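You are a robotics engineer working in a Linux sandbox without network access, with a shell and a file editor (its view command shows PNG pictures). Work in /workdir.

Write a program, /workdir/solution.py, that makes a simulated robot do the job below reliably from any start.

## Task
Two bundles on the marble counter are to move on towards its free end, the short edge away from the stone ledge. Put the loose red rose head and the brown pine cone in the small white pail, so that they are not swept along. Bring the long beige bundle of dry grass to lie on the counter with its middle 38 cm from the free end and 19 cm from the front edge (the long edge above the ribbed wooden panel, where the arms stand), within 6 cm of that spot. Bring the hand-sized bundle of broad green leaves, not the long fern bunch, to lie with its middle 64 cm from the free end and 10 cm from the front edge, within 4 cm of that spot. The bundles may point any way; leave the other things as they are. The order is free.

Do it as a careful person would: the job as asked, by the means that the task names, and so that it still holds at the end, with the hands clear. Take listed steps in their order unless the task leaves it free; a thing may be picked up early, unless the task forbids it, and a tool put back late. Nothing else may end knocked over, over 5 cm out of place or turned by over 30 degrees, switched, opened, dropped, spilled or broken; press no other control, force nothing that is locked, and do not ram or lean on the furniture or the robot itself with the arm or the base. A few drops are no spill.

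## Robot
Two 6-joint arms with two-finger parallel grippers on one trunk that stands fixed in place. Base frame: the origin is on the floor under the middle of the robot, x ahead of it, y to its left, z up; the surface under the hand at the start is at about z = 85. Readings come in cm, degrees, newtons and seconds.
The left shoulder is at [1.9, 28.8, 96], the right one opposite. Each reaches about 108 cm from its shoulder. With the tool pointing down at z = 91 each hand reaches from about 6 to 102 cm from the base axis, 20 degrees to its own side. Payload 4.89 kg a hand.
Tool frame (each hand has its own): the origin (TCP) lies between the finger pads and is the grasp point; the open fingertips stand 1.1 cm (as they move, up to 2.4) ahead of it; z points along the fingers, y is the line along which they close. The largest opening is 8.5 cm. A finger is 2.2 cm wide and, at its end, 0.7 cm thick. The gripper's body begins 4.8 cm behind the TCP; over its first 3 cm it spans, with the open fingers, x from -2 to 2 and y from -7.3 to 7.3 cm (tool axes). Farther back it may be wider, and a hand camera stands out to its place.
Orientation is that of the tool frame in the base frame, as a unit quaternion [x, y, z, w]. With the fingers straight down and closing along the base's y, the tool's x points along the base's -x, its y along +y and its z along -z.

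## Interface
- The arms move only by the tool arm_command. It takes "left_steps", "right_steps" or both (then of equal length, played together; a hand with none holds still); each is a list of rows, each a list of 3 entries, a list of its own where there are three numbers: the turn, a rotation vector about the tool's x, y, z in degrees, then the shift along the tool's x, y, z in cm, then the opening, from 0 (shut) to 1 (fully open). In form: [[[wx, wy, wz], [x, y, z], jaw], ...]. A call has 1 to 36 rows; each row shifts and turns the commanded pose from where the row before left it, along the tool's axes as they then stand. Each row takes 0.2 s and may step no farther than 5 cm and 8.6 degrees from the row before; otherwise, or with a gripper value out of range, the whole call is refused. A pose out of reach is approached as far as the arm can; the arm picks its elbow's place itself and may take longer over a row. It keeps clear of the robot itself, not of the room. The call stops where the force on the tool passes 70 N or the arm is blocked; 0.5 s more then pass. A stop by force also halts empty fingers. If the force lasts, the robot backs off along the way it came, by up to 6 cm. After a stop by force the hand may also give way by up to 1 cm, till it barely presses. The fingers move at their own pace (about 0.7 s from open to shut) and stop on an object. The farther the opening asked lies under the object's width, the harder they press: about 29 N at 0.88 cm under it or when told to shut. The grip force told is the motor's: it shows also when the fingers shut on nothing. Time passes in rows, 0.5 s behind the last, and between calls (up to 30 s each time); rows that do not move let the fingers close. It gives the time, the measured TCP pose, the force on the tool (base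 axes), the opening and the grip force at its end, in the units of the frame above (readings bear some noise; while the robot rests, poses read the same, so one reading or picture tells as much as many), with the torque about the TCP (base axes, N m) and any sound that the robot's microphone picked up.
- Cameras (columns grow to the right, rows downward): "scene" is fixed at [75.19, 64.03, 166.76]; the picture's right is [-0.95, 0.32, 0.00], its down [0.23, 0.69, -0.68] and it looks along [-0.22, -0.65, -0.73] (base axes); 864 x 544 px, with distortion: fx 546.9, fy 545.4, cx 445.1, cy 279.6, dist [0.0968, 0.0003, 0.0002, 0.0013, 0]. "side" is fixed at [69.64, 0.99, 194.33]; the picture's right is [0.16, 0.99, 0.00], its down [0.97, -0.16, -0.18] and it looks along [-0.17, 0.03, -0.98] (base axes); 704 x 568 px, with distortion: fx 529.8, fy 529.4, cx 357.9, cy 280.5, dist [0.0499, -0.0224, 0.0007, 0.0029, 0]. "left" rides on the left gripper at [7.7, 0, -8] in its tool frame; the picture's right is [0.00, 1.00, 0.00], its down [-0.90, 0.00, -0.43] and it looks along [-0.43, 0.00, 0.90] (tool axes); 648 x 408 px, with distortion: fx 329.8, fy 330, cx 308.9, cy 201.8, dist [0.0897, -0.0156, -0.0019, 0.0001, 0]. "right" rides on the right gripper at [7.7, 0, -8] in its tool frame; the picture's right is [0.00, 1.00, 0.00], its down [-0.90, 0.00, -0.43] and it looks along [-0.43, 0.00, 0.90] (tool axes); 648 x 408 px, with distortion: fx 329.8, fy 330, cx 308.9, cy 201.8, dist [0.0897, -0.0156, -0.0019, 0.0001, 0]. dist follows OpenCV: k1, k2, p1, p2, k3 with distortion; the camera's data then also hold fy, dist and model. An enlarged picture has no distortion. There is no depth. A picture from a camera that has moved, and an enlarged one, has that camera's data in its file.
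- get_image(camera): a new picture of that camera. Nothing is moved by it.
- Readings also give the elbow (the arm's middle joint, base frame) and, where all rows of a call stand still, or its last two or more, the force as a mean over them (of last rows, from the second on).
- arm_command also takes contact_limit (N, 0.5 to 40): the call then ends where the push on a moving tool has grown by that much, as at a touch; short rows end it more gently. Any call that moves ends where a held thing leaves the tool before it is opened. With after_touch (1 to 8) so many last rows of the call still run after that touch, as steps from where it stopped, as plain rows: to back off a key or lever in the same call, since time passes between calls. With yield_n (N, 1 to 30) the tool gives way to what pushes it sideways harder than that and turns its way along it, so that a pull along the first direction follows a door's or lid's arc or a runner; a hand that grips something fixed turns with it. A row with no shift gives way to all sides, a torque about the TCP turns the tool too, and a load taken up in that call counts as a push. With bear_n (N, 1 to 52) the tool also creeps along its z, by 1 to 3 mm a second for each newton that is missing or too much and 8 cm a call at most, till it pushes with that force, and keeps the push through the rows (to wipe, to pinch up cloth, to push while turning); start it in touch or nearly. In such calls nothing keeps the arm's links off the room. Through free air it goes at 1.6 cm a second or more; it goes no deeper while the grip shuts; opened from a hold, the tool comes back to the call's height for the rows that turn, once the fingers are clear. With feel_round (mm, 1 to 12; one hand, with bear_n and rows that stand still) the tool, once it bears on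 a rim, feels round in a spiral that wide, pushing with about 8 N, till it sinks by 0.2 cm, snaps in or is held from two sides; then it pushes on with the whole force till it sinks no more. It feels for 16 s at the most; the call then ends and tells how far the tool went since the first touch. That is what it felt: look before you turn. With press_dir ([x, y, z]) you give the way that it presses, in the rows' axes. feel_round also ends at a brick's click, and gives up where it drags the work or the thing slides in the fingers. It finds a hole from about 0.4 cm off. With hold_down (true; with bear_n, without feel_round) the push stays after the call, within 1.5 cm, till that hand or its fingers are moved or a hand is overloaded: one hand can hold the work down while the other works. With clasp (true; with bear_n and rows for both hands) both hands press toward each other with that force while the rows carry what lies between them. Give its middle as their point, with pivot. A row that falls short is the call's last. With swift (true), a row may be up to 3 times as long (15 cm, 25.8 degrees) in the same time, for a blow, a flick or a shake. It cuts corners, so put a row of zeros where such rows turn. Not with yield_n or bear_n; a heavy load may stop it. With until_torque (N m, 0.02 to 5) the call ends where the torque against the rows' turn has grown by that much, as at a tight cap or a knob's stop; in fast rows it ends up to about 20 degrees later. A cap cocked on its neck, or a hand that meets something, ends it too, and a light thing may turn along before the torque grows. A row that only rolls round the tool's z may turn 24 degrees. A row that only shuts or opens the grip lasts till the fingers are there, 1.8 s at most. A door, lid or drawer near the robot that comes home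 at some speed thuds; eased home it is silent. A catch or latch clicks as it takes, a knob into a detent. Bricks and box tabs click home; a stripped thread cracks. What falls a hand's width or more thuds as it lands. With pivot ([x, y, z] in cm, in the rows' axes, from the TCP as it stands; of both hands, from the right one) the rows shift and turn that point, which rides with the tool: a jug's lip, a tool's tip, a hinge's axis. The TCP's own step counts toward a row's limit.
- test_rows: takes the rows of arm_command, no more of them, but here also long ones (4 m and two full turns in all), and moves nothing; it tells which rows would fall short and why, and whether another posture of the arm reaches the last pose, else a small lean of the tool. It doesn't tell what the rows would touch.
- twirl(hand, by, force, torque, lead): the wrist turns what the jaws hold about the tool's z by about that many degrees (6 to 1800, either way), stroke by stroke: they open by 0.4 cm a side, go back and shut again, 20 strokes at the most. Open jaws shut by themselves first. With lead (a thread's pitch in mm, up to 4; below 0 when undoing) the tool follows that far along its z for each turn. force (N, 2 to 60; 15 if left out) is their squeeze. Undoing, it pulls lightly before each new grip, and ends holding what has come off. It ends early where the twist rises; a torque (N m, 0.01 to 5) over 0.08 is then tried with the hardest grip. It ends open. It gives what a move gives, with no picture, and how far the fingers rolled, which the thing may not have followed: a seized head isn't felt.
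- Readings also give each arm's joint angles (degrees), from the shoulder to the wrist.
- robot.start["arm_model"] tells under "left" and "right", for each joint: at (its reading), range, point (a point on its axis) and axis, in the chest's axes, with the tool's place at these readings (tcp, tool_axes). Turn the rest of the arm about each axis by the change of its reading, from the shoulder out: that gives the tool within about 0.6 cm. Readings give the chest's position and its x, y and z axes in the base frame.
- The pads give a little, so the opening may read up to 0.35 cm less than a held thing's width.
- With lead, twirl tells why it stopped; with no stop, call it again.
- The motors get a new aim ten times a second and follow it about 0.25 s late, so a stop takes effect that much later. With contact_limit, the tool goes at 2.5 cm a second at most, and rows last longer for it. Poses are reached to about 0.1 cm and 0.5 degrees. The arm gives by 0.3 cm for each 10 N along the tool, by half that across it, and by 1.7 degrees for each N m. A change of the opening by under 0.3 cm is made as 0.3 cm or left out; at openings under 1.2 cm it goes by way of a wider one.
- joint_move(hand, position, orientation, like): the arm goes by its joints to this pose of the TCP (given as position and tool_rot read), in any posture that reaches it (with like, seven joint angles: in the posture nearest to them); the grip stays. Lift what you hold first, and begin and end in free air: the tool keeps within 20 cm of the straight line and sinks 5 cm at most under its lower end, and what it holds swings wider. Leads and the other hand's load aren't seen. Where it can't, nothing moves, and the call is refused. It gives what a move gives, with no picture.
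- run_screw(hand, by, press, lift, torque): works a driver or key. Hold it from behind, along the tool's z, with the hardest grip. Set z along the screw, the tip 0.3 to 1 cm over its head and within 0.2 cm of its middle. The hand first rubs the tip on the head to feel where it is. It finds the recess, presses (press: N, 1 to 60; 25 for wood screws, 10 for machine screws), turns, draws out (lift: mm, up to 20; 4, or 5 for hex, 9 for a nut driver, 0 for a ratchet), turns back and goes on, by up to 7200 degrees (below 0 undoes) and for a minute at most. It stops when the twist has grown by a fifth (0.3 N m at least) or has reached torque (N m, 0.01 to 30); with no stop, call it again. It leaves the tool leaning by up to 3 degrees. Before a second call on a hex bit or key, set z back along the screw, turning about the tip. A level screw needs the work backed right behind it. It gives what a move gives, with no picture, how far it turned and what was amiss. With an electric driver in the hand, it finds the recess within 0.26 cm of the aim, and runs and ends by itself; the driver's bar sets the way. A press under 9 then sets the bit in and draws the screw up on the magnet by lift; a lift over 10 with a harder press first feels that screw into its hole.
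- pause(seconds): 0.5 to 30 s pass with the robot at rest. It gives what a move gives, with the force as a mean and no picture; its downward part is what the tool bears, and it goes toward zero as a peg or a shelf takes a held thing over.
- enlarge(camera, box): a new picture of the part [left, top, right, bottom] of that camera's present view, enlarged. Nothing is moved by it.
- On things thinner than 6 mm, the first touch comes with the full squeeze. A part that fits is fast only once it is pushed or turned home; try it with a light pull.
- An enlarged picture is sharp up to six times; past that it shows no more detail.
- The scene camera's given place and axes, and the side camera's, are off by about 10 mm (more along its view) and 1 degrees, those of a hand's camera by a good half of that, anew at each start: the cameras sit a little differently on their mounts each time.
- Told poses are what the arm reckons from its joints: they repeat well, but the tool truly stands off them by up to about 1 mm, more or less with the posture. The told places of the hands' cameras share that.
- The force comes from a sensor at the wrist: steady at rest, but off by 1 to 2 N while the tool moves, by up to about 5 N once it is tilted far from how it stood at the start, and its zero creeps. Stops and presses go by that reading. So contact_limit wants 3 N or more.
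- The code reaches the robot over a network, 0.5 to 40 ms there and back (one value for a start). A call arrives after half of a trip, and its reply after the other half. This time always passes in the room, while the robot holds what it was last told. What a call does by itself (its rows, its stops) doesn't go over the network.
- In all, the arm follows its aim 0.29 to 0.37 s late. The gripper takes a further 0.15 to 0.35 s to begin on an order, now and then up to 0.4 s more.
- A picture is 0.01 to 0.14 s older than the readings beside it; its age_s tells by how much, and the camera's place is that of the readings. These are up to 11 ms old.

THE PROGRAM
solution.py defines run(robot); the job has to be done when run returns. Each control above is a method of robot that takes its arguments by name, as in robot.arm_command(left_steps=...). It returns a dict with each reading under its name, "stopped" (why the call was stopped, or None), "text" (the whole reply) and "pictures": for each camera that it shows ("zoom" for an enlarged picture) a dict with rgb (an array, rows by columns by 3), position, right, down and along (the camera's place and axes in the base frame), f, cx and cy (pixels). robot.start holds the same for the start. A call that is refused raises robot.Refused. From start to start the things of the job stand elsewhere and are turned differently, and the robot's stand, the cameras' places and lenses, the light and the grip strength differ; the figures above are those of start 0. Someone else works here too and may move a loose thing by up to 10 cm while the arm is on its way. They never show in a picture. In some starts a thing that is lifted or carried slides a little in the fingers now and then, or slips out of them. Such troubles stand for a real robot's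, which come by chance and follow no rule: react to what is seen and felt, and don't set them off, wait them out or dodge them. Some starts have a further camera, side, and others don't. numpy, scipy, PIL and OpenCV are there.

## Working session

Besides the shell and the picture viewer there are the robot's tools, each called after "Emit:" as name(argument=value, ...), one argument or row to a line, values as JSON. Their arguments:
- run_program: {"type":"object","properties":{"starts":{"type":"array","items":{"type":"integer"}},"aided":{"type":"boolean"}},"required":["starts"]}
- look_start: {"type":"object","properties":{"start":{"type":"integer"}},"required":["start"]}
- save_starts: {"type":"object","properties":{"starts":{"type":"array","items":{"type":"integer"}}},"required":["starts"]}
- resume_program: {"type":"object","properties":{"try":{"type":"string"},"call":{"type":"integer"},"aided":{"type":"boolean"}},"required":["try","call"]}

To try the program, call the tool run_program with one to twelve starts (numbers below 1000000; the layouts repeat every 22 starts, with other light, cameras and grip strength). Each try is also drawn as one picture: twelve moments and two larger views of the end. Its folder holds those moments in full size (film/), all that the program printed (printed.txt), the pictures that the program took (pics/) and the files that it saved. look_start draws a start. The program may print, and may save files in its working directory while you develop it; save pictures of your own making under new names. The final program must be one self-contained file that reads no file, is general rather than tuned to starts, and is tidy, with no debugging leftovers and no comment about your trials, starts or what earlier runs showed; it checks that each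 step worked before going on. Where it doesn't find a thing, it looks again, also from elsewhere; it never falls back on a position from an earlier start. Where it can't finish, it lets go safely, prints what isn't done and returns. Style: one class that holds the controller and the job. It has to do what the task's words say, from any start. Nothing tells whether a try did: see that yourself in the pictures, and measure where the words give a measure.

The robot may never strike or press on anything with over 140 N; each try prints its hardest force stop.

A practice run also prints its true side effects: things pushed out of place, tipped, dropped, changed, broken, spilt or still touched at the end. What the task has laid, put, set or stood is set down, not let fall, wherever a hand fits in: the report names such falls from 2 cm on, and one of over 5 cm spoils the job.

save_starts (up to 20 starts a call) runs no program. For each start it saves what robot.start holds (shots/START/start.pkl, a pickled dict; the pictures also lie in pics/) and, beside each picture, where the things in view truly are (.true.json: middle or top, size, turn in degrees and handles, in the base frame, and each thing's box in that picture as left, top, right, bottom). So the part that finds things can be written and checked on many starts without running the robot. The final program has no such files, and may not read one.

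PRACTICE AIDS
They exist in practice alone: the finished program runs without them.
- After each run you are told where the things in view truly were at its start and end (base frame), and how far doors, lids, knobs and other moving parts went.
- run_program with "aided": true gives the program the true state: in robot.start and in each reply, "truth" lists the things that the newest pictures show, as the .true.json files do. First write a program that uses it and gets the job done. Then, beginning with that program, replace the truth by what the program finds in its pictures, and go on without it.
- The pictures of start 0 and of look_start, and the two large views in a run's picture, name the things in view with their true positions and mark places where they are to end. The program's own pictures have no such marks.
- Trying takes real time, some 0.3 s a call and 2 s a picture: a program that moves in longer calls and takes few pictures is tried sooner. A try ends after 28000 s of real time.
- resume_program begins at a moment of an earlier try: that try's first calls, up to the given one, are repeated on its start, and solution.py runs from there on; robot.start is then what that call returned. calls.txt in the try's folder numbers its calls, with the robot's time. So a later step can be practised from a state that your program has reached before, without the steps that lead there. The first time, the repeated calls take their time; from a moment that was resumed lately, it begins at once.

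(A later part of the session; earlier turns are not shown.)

View /workdir/dev/m1.png

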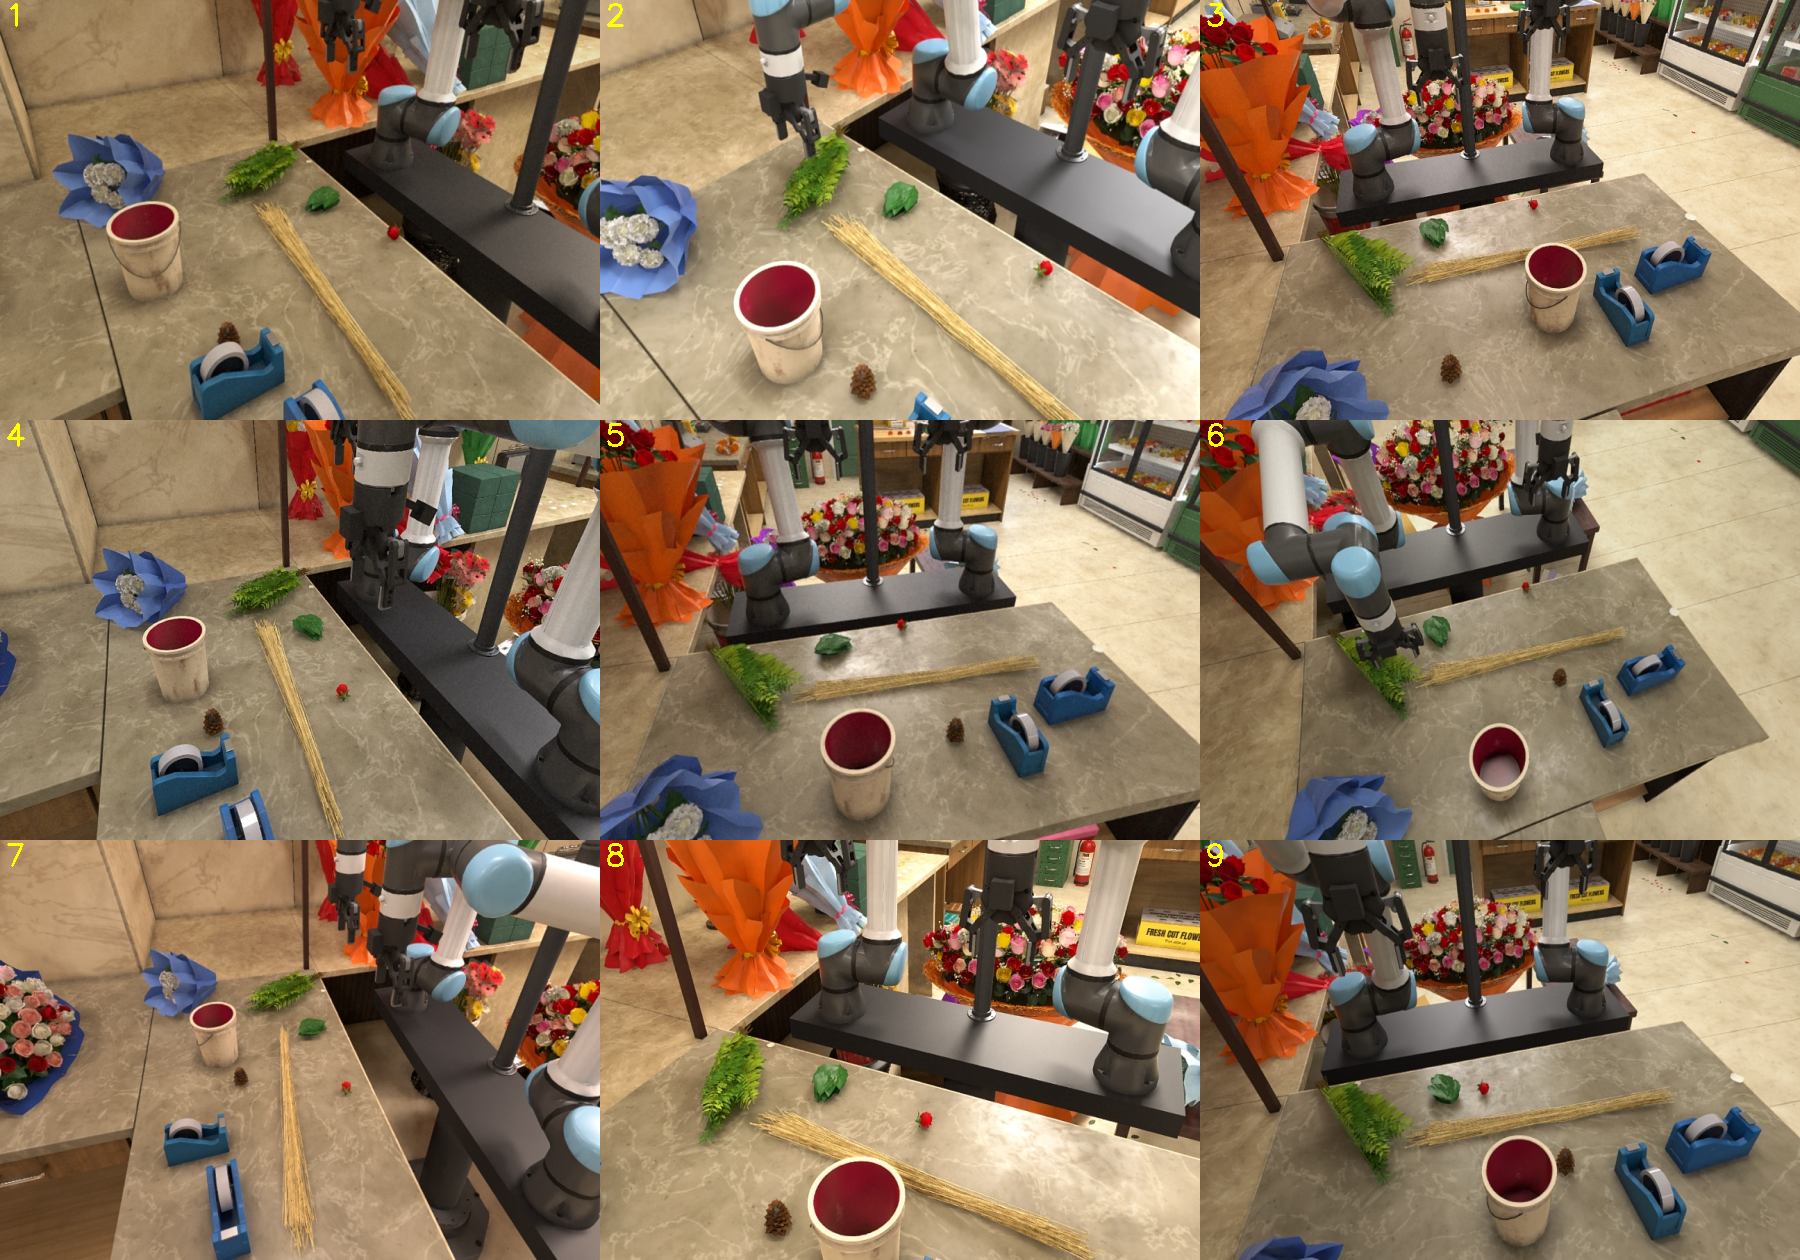

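View /workdir/dev/m2.png

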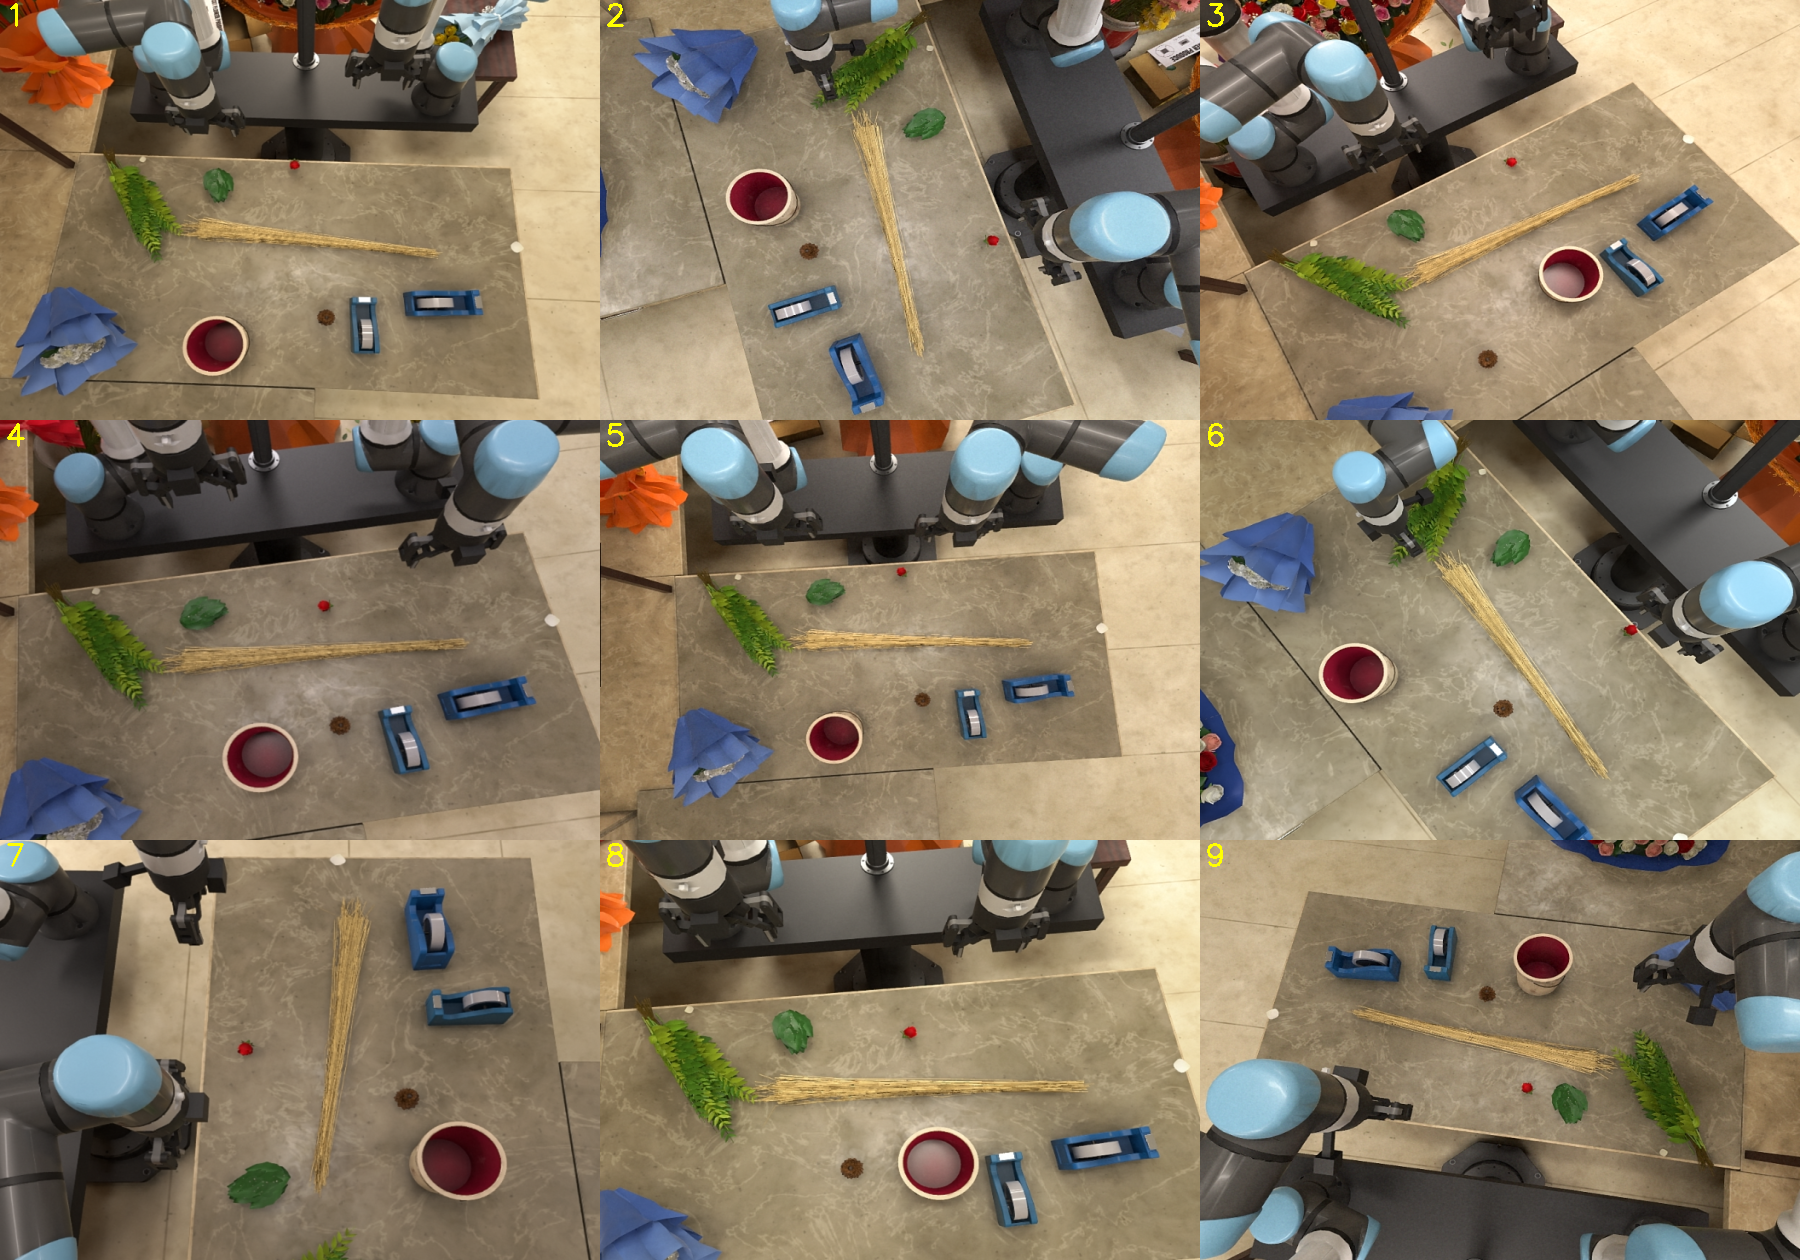

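View /workdir/dev/m3.png

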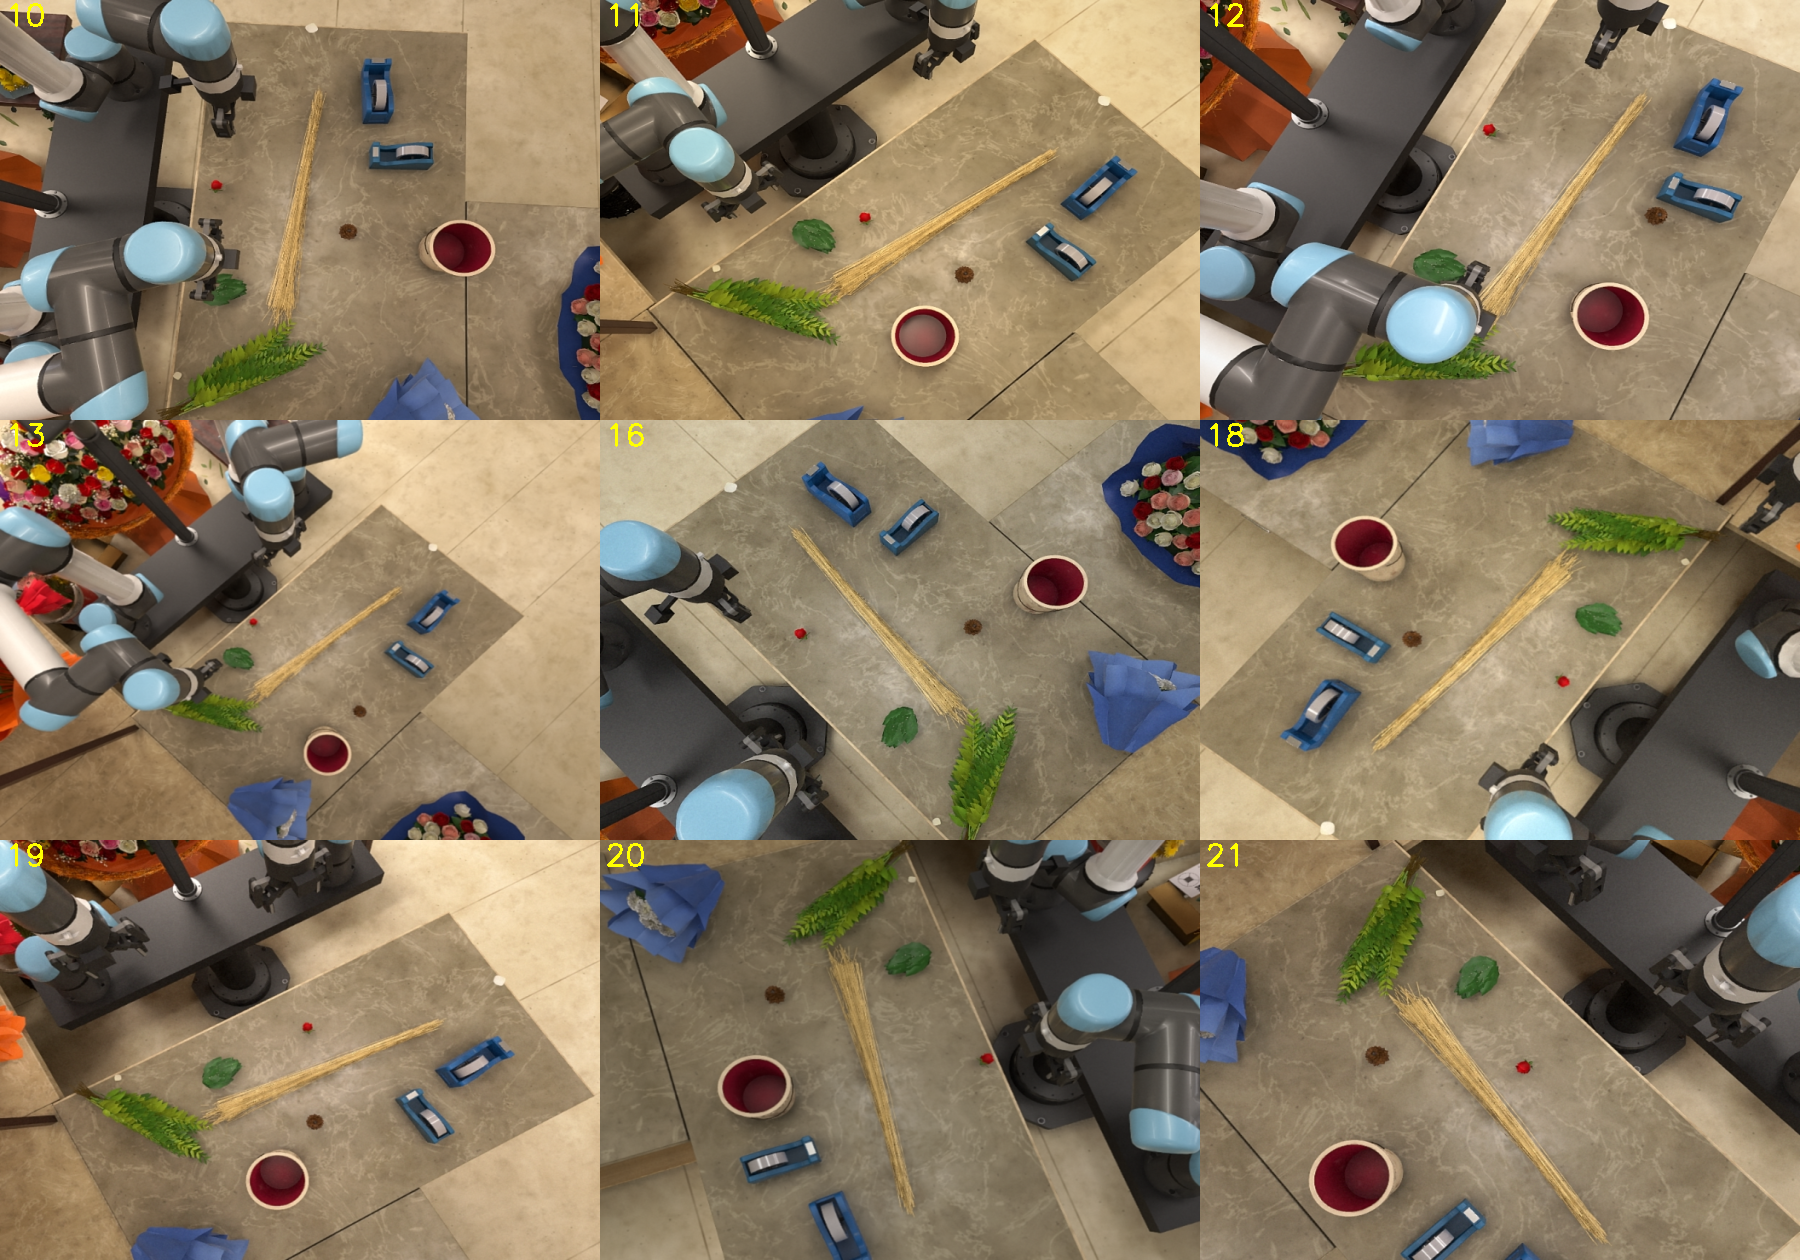

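```bash
cd /workdir; cat > dev/base.py <<'E'
import numpy as np, cv2, pickle
from scipy.spatial.transform import Rotation as Rot
DOWN=np.diag([-1.,1.,-1.])
def Rz(a): return Rot.from_euler('z',a,degrees=True).as_matrix()
def Ry(a): return Rot.from_euler('y',a,degrees=True).as_matrix()
def Rx(a): return Rot.from_euler('x',a,degrees=True).as_matrix()
class B:
    def __init__(s,robot):
        s.r=robot; s.last=robot.start; s.jaw={'left':1.,'right':1.}; s.truth={}; s.upd(robot.start); s.n=0; s.log=[]
    def upd(s,d):
        if 'left_position' in d: s.last=d
        tr=d.get('truth')
        if tr:
            for t in (tr['things'] if isinstance(tr,dict) else tr): s.truth[t['name']]=t
        return d
    def pose(s,h):
        return np.array(s.last[h+'_position'],float), Rot.from_quat(s.last[h+'_tool_rot']).as_matrix()
    def rows(s,h,p1,R1,step=4.5,ang=8.):
        p0,R0=s.pose(h)
        w=Rot.from_matrix(R0.T@R1).as_rotvec(degrees=True)
        n=int(max(1,np.ceil(np.linalg.norm(p1-p0)/step),np.ceil(np.linalg.norm(w)/ang)))
        rows=[];R=R0
        for i in range(n):
            rows.append([list(map(float,w/n)),list(map(float,R.T@(p1-p0)/n)),s.jaw[h]])
            R=R@Rot.from_rotvec(w/n,degrees=True).as_matrix()
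        return rows
    def go(s,h,p1,R1=None,step=4.5,ang=8.,**kw):
        p1=np.array(p1,float)
        if R1 is None: R1=s.pose(h)[1]
        rows=s.rows(h,p1,R1,step,ang)
        for i in range(0,len(rows),36):
            d=s.upd(s.r.arm_command(**{h+'_steps':rows[i:i+36]},**kw))
            if d['stopped']: break
        p,R=s.pose(h)
        print(h,'go',np.round(p1,2),'->',p,'ang %.1f'%np.degrees(Rot.from_matrix(R.T@R1).magnitude()),'F',d[h+'_wrist_force'],'w',d[h+'_grip_width'],d[h+'_grip_force'],'stop',d['stopped'],list(d.get('pictures',{})), 't',d['clock'])
        return d
    def grip(s,h,w,n=1):
        s.jaw[h]=float(np.clip(w/8.5,0,1))
        d=s.upd(s.r.arm_command(**{h+'_steps':[[[0,0,0],[0,0,0],s.jaw[h]]]*n}))
        print(h,'grip',w,'->',d[h+'_grip_width'],d[h+'_grip_force'],'F',d[h+'_wrist_force'],d['stopped'],'t',d['clock'])
        return d
    def pic(s,c,tag=''):
        d=s.upd(s.r.get_image(camera=c)); p=d['pictures'][c]
        s.log.append((tag,c,p,{k:v for k,v in s.last.items() if k not in('pictures',)},dict(s.truth)))
        return p
    def zoom(s,c,pt,half):
        p=s.r.start['pictures'][c]
        v=np.array(pt)-p['position']; z=v@p['along']
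        u=p['cx']+p['f']*(v@p['right'])/z; w=p['cy']+p['f']*(v@p['down'])/z; r=half*p['f']/z
        H,W=p['rgb'].shape[:2]
        return s.upd(s.r.enlarge(camera=c,box=[int(max(0,u-r)),int(max(0,w-r)),int(min(W,u+r)),int(min(H,w+r))]))
    def T(s,n): return np.array(s.truth[n]['centre'])
E
cat > dev/e1.py <<'E'
def run(robot):
    s=B(robot)
    print(robot.start.get('truth'))
    rose=s.T('rose head'); pail=s.T('dye pail'); cone=s.T('pine cone')
    h='right'
    d=s.go('left',[45,35,124],DOWN); print(d['text']); print(d.keys())
    s.go(h,[rose[0],rose[1],100],DOWN); s.pic(h)
    s.grip(h,6.5)
    s.go(h,[rose[0],rose[1],88.3],DOWN,step=2); s.pic(h)
    for w in (4.6,4.2,3.9,3.6,3.3,3.0,2.7,2.4):
        d=s.grip(h,w)
        if d[h+'_grip_force']>3: break
    s.pic(h); s.zoom('scene',rose+[0,0,3],10)
    s.go(h,[rose[0],rose[1],108],DOWN); s.pic(h)
    d=s.go(h,[pail[0],pail[1],108],DOWN); s.pic(h)
    s.zoom('scene',pail+[0,0,10],16)
    s.go(h,[pail[0],pail[1],102],DOWN)
    d=s.go(h,[pail[0],pail[1],92],DOWN,step=0.5,contact_limit=3); print(d['text'])
    s.zoom('scene',pail+[0,0,10],16); s.pic(h)
    p,R=s.pose(h)
    s.go(h,p+[0,0,1.5],DOWN)
    d=s.grip(h,d[h+'_grip_width']+1); print(d['text'])
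    s.go(h,[pail[0],pail[1],108],DOWN); s.pic(h)
    s.go(h,[cone[0],cone[1],108],DOWN); s.grip(h,6.5); s.pic(h)
    s.go(h,[cone[0],cone[1],89],DOWN,step=2); s.pic(h)
    for w in (4.8,4.5,4.2,3.9,3.6,3.3,3.0,2.7,2.4):
        d=s.grip(h,w)
        if d[h+'_grip_force']>3: break
    s.zoom('scene',cone+[0,0,3],10)
    s.go(h,[cone[0],cone[1],108],DOWN); s.pic(h)
    d=s.go(h,[pail[0],pail[1],108],DOWN)
    d=s.go(h,[pail[0],pail[1],104],DOWN)
    d=s.grip(h,d[h+'_grip_width']+1); print(d['text'])
    s.go(h,[pail[0],pail[1],110],DOWN); s.pic(h)
    s.go(h,[50,-20,120],DOWN); s.pic('side')
    print(s.truth)
E
cat dev/base.py dev/e1.py > solution.py
```

```text
(no output)
```

Emit:
run_program(
  starts=[0],
  aided=true,
)

```text
start 0: the program ran to its end; ended at 58 s after 49 calls; force stops 0; side effects: none; picture: runs/003_start0/film.png
truly, at the start (base frame, cm): rose head middle [39.9, -5.7, 86.7], turned 116.0 degrees; dye pail middle [81.3, -0.6, 92.5], turned 65.0 degrees; pine cone middle [74.0, -16.8, 87.8], turned 121.0 degrees; dry grass bundle middle [62.0, 3.0, 87.7], turned 0.0 degrees; marble counter top [49.0, 10.0, 85.0], turned -90.0 degrees; bundle of washed leaves middle [45.4, -22.7, 86.7], turned 0.0 degrees
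truly, at the end (base frame, cm): rose head middle [84.2, 1.1, 86.9], turned 52.0 degrees; dye pail middle [81.3, -0.6, 92.5], turned 65.0 degrees; pine cone middle [80.2, -20.2, 86.4], turned 28.0 degrees; dry grass bundle middle [62.0, 3.0, 87.7], turned 0.0 degrees; marble counter top [49.0, 10.0, 85.0], turned -90.0 degrees; bundle of washed leaves middle [45.4, -22.7, 86.7], turned 0.0 degrees; fern bunch middle [52.0, -43.2, 89.4], turned -90.0 degrees
truly, parts that move: blue small tape dispenser roll turns from 0 (shut) to 360 (open) degrees: -0 at the start, -0 to -0 on the way, -0 at the end; blue tape dispenser roll turns from 0 (shut) to 360 (open) degrees: -0 at the start, -0 to -0 on the way, -0 at the end
 [41.28, -28.51, 115.41]
right joints allow a turn about the tool's z of: [150.0, -190.0]
chest position: [0.01, 0.01, 95.99]
chest axes: [[1.0, 0.0, 0.0], [0.0, 1.0, 0.0], [0.0, 0.0, 1.0]]
right go [ 81.3  -0.6 110. ] -> [ 81.23  -0.68 104.95] ang 0.5 F [0.5, -0.3, 1.1] w 4.02 0.0 stop None [] t 53.9
right go [ 50. -20. 120.] -> [ 50.1  -19.91 120.18] ang 0.2 F [0.8, -0.7, 0.8] w 4.02 0.0 stop None [] t 57.5
{'rose head': {'name': 'rose head', 'centre': [84.2, 1.1, 86.9], 'size': [3.9, 4.0, 3.5], 'yaw': 52.0, 'tilt': 77, 'foot_top_z': [83.9, 89.8]}, 'dye pail': {'name': 'dye pail', 'centre': [81.3, -0.6, 92.5], 'size': [13.2, 12.9, 15.0], 'yaw': 65.0, 'tilt': 0, 'foot_top_z': [85.0, 100.0]}, 'pine cone': {'name': 'pine cone', 'centre': [80.2, -20.2, 86.4], 'size': [4.4, 4.4, 5.6], 'yaw': 28.0, 'tilt': 102, 'foot_top_z': [83.0, 89.8]}, 'dry grass bundle': {'name': 'dry grass bundle', 'centre': [62.0, 3.0, 87.7], 'size': [13.3, 71.8, 5.5], 'yaw': 0.0, 'tilt': 0, 'foot_top_z': [85.0, 90.5]}, 'marble counter': {'name': 'marble counter', 'top': [49.0, 10.0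, 85.0], 'size': [40.0, 24.0], 'yaw': -90.0}, 'bundle of washed leaves': {'name': 'bundle of washed leaves', 'centre': [45.4, -22.7, 86.7], 'size': [11.7, 8.8, 3.5], 'yaw': 0.0, 'tilt': 0, 'foot_top_z': [85.0, 88.5]}, 'fern bunch': {'name': 'fern bunch', 'centre': [52.0, -43.2, 89.4], 'size': [29.4, 39.8, 8.8], 'yaw': -90.0, 'tilt': 0, 'foot_top_z': [85.0, 93.8]}, 'rose petal': {'name': 'rose petal', 'centre': [36.5, -46.3, 85.1], 'size': [2.0, 2.1, 0.2], 'yaw': 110.0, 'tilt': 0, 'foot_top_z': [85.0, 85.2]}, 'blue small tape dispenser roll': {'name': 'blue small tape dispenser roll', 'centre': [89.6, 18.5, 91.4], 'moves': 'turns', 'axis': [-0.03, 1.0, 0.0], 'pivot': [89.6, 18.5, 91.4], 'now': -0.0, 'shut_open': [0.0, 360.0]}, 'small tape dispenser': {'name': 'small tape dispenser', 'centre': [87.5, 18.5, 88.9], 'size': [15.3, 6.1, 7.8], 'yaw': 2.0, 'tilt': 0, 'foot_top_z': [85.0, 92.8]}, 'blue tape dispenser roll': {'name': 'blue tape dispenser roll', 'centre': [80.6, 35.5, 92.1], 'moves': 'turns', 'axis': [1.0, 0.07, 0.0], 'pivot': [80.6, 35.5, 92.1], 'now': -0.0, 'shut_open': [0.0, 360.0]}, 'tape dispenser': {'name': 'tape dispenser', 'centre': [80.4, 37.8, 89.3], 'size': [17.0, 6.8, 8.7], 'yaw': -86.0, 'tilt': 0, 'foot_top_z': [85.0, 93.7]}, 'posy in blue paper': {'name': 'posy in blue paper', 'centre': [94.4, -50.3, 95.8], 'size': [26.8, 29.6, 21.6], 'yaw': -90.0, 'tilt': 0, 'foot_top_z': [85.0, 106.6]}}
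```

```bash
cd /workdir; ls runs/003_start0 runs/003_start0/*/ | head -80; cut -c1-260 runs/003_start0/printed.txt | grep -v "^\(chest\|left_\|right_\)" | head -120
```

```text
runs/003_start0:
calls.txt
film
film.png
pics
printed.txt
solution.py

runs/003_start0/film/:
00_0s.png
01_5s.png
02_11s.png
03_17s.png
04_26s.png
05_31s.png
06_31s.png
07_37s.png
08_43s.png
09_48s.png
10_53s.png
11_58s.png

runs/003_start0/pics/:
000_left.json
000_left.png
000_right.json
000_right.png
000_scene.json
000_scene.png
000_side.json
000_side.png
003_right.json
003_right.png
007_right.json
007_right.png
015_right.json
015_right.png
016_zoom.json
016_zoom.png
019_right.json
019_right.png
021_right.json
021_right.png
022_zoom.json
022_zoom.png
026_zoom.json
026_zoom.png
027_right.json
027_right.png
031_right.json
031_right.png
035_right.json
035_right.png
038_right.json
038_right.png
048_zoom.json
048_zoom.png
050_right.json
050_right.png
056_right.json
056_right.png
058_side.json
058_side.png
[{'name': 'rose head', 'centre': [39.9, -5.7, 86.7], 'size': [3.9, 4.0, 3.5], 'yaw': 116.0, 'tilt': 0, 'foot_top_z': [85.0, 88.5]}, {'name': 'dye pail', 'centre': [81.3, -0.6, 92.5], 'size': [13.2, 12.9, 15.0], 'yaw': 65.0, 'tilt': 0, 'foot_top_z': [85.0, 100.
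left go [ 45.  35. 124.] -> [ 44.96  34.98 124.03] ang 0.4 F [-0.7, -0.1, 0.0] w 8.5 0.0 stop None [] t 1.8
clock: 1.8
left joints allow a turn about the tool's z of: [160.0, -180.0]
dict_keys(['stopped', 'text', 'clock', 'left_position', 'left_tool_rot', 'left_wrist_force', 'left_ft_torque', 'left_grip_width', 'left_grip_force', 'left_joint angles', 'left_elbow', 'right_position', 'right_tool_rot', 'right_wrist_force', 'right_ft_torque', 
right go [ 39.9  -5.7 100. ] -> [39.84 -5.75 99.94] ang 0.1 F [0.1, -0.6, 0.6] w 8.5 0.1 stop None [] t 3.9
right grip 6.5 -> 6.51 0.0 F [0.1, -0.6, 1.2] None t 5.2
right go [39.9 -5.7 88.3] -> [39.9  -5.67 88.33] ang 0.1 F [0.5, -0.7, 0.5] w 6.51 0.1 stop None [] t 7.1
right grip 4.6 -> 4.6 0.2 F [0.3, -0.9, 0.7] None t 8.6
right grip 4.2 -> 4.21 0.2 F [0.4, -0.8, 0.7] None t 9.7
right grip 3.9 -> 3.94 0.1 F [0.2, -0.6, 1.4] None t 11.3
right grip 3.6 -> 3.59 0.0 F [0.6, -1.3, 0.6] None t 12.8
right grip 3.3 -> 3.35 0.8 F [0.6, -0.7, 1.2] None t 14.4
right grip 3.0 -> 3.12 3.8 F [0.5, -1.1, 1.2] None t 15.5
right go [ 39.9  -5.7 108. ] -> [ 39.9   -5.72 108.01] ang 0.0 F [0.9, -0.3, 0.5] w 3.08 2.3 stop None [] t 17.2
right go [ 81.3  -0.6 108. ] -> [ 79.69  -0.84 107.84] ang 0.1 F [0.3, 0.1, 1.0] w 3.08 2.8 stop None [] t 20.2
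right go [ 81.3  -0.6 102. ] -> [ 81.25  -0.63 102.02] ang 0.2 F [0.4, -0.2, 0.5] w 3.08 2.1 stop None [] t 21.3
right go [81.3 -0.6 92. ] -> [81.31 -0.56 94.4 ] ang 0.5 F [0.2, -1.0, 2.0] w 3.08 2.1 stop stopped in row 18 (right hand): the force on the tool changed by as much as was asked; the commanded pose now lies on the row's line, as far along as the tool got [] t 
clock: 25.5
right joints allow a turn about the tool's z of: [150.0, -190.0]
stopped in row 18 (right hand): the force on the tool changed by as much as was asked; the commanded pose now lies on the row's line, as far along as the tool got
right go [81.31 -0.56 95.9 ] -> [81.27 -0.55 95.93] ang 0.2 F [0.9, -0.6, 0.6] w 3.08 2.2 stop None [] t 26.5
right grip 4.08 -> 4.06 0.1 F [1.3, -0.8, 0.7] None t 27.6
clock: 27.6
right joints allow a turn about the tool's z of: [150.0, -190.0]
right go [ 81.3  -0.6 108. ] -> [ 81.2   -0.67 105.06] ang 0.4 F [0.8, -0.9, 0.5] w 4.06 0.0 stop None [] t 28.9
right go [ 74.  -16.8 108. ] -> [ 74.05 -16.68 108.04] ang 0.2 F [0.3, -0.6, 1.3] w 4.06 0.0 stop None [] t 31.5
right grip 6.5 -> 6.55 0.1 F [0.8, -0.9, 1.7] None t 33.7
right go [ 74.  -16.8  89. ] -> [ 73.93 -16.89  89.02] ang 0.4 F [0.5, -0.8, 1.8] w 6.55 0.1 stop None [] t 36.6
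right grip 4.8 -> 4.84 0.2 F [0.7, -0.5, 1.5] None t 37.9
right grip 4.5 -> 4.56 0.0 F [0.6, 0.1, 1.7] None t 39.5
right grip 4.2 -> 4.25 0.1 F [0.6, -0.7, 1.6] None t 41.0
right grip 3.9 -> 3.94 0.1 F [0.7, -0.2, 1.5] None t 42.6
right grip 3.6 -> 3.63 0.1 F [0.4, -0.5, 1.8] None t 44.2
right grip 3.3 -> 3.39 1.3 F [0.8, -0.2, 1.9] None t 45.7
right grip 3.0 -> 3.39 17.1 F [0.4, -0.5, 1.5] None t 47.7
right go [ 74.  -16.8 108. ] -> [ 73.96 -16.89 101.17] ang 0.2 F [0.3, -0.7, -0.8] w 3.0 0.0 stop stopped in row 4 (right hand): the held thing left the tool; the commanded pose is now the measured one [] t 49.0
right go [ 81.3  -0.6 108. ] -> [ 80.61  -1.94 107.4 ] ang 0.2 F [0.9, -0.9, 0.8] w 3.0 0.1 stop None [] t 50.8
right go [ 81.3  -0.6 104. ] -> [ 81.27  -0.6  104.  ] ang 0.1 F [1.2, 0.5, 0.4] w 3.0 0.1 stop None [] t 51.7
right grip 4.0 -> 4.02 0.0 F [0.9, -0.2, 0.5] None t 53.0
clock: 53.0
right joints allow a turn about the tool's z of: [150.0, -190.0]
right go [ 81.3  -0.6 110. ] -> [ 81.23  -0.68 104.95] ang 0.5 F [0.5, -0.3, 1.1] w 4.02 0.0 stop None [] t 53.9
right go [ 50. -20. 120.] -> [ 50.1  -19.91 120.18] ang 0.2 F [0.8, -0.7, 0.8] w 4.02 0.0 stop None [] t 57.5
{'rose head': {'name': 'rose head', 'centre': [84.2, 1.1, 86.9], 'size': [3.9, 4.0, 3.5], 'yaw': 52.0, 'tilt': 77, 'foot_top_z': [83.9, 89.8]}, 'dye pail': {'name': 'dye pail', 'centre': [81.3, -0.6, 92.5], 'size': [13.2, 12.9, 15.0], 'yaw': 65.0, 'tilt': 0, '
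```

View /workdir/runs/003_start0/film.png

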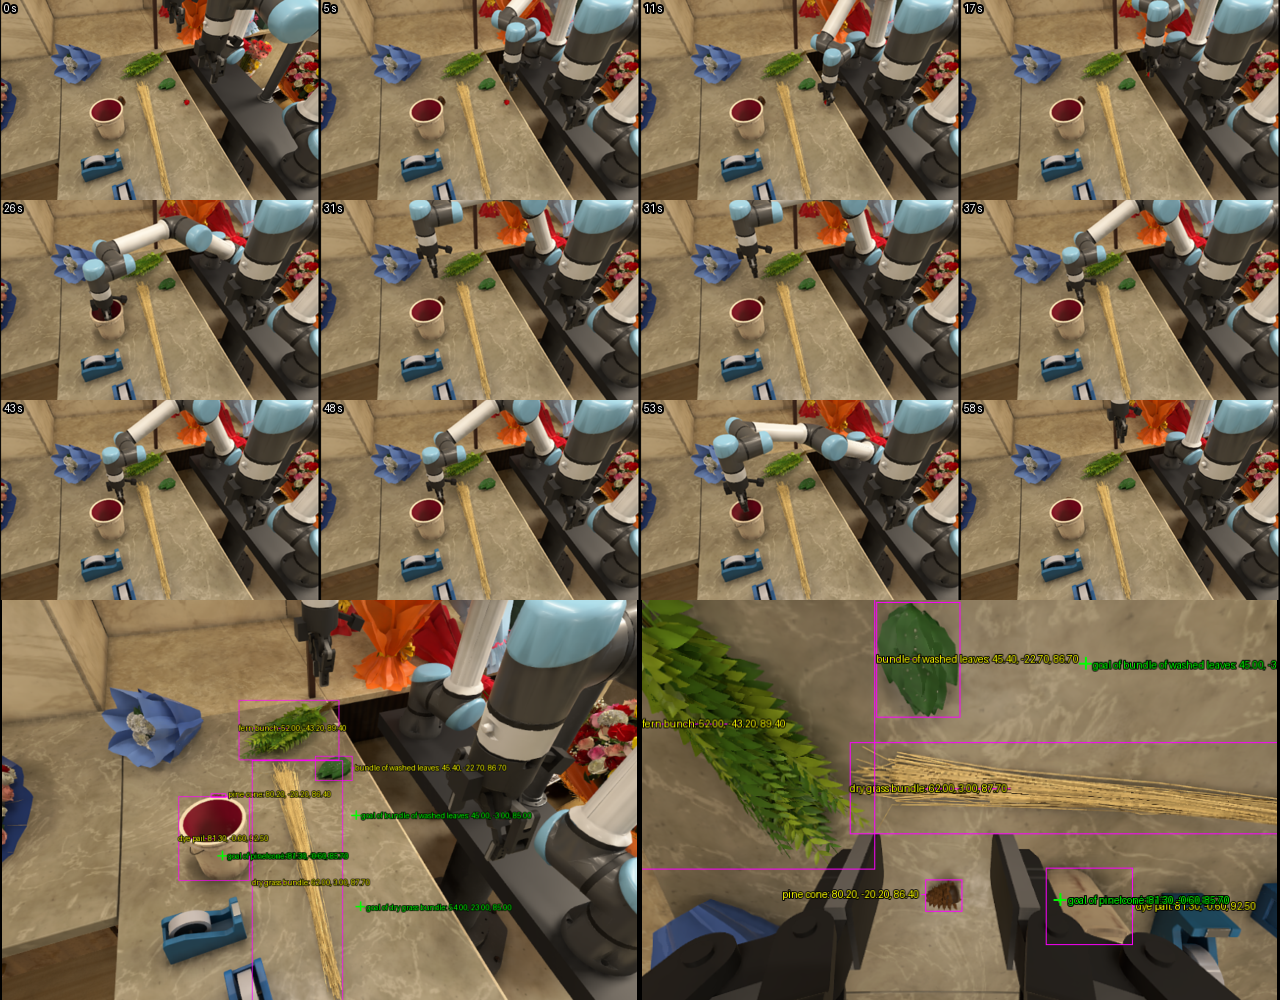

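```bash
cd /workdir; cat > dev/tile.py <<'E'
import sys, cv2, numpy as np, os
out=sys.argv[1]; cols=int(sys.argv[2]); W=int(sys.argv[3]); fs=sys.argv[4:]
H=int(W*0.66); ims=[]
for f in fs:
    im=cv2.imread(f); k=min(W/im.shape[1],H/im.shape[0])
    im=cv2.resize(im,None,fx=k,fy=k,interpolation=cv2.INTER_AREA if k<1 else cv2.INTER_CUBIC)
    c=np.zeros((H,W,3),np.uint8); c[:min(H,im.shape[0]),:min(W,im.shape[1])]=im[:H,:W]
    cv2.putText(c,os.path.basename(f)[:-4],(5,18),0,0.55,(0,255,255),2); ims.append(c)
while len(ims)%cols: ims.append(ims[0]*0)
cv2.imwrite(out,np.vstack([np.hstack(ims[i:i+cols]) for i in range(0,len(ims),cols)]))
E
cd runs/003_start0/pics; python3 ../../../dev/tile.py ../../../dev/t.png 3 600 003_right.png 015_right.png 016_zoom.png 021_right.png 026_zoom.png 027_right.png 031_right.png 038_right.png 048_zoom.png; cat 016_zoom.json; tail -22 ../printed.txt | cut -c1-200 | head -19
```

```text
{"position": [75.19, 64.03, 166.76], "right": [-0.9475, 0.3197, 0.0], "down": [0.2334, 0.6919, -0.6832], "along": [-0.2184, -0.6474, -0.7302], "f": 2969.8, "cx": 132.5, "cy": 378.2, "age_s": 0.045}left_wrist_force: [-0.2, 0.4, -0.4]
left_mean force: [-0.34, 0.17, -0.32]
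left_ft_torque: [-0.05, -0.02, 0.01]
left_grip_width: 8.5
left_grip_force: 0.1
left_joint angles: [-9.6, -14.1, 0.0, 87.8, 73.8, 89.9, -9.5]
left_elbow: [-4.11, 39.6, 137.19]
right_position: [81.28, -0.6, 103.95]
right_tool_rot: [0.0, 1.0, -0.001, 0.0]
right_wrist_force: [0.9, -0.2, 0.5]
right_mean force: [0.98, 0.04, 0.65]
right_ft_torque: [0.03, 0.12, 0.0]
right_grip_width: 4.02
right_grip_force: 0.0
right_joint angles: [19.9, 62.9, 0.0, 8.1, 70.9, 90.1, 19.9]
right_elbow: [41.28, -28.51, 115.41]
right joints allow a turn about the tool's z of: [150.0, -190.0]
chest position: [0.01, 0.01, 95.99]
chest axes: [[1.0, 0.0, 0.0], [0.0, 1.0, 0.0], [0.0, 0.0, 1.0]]
```

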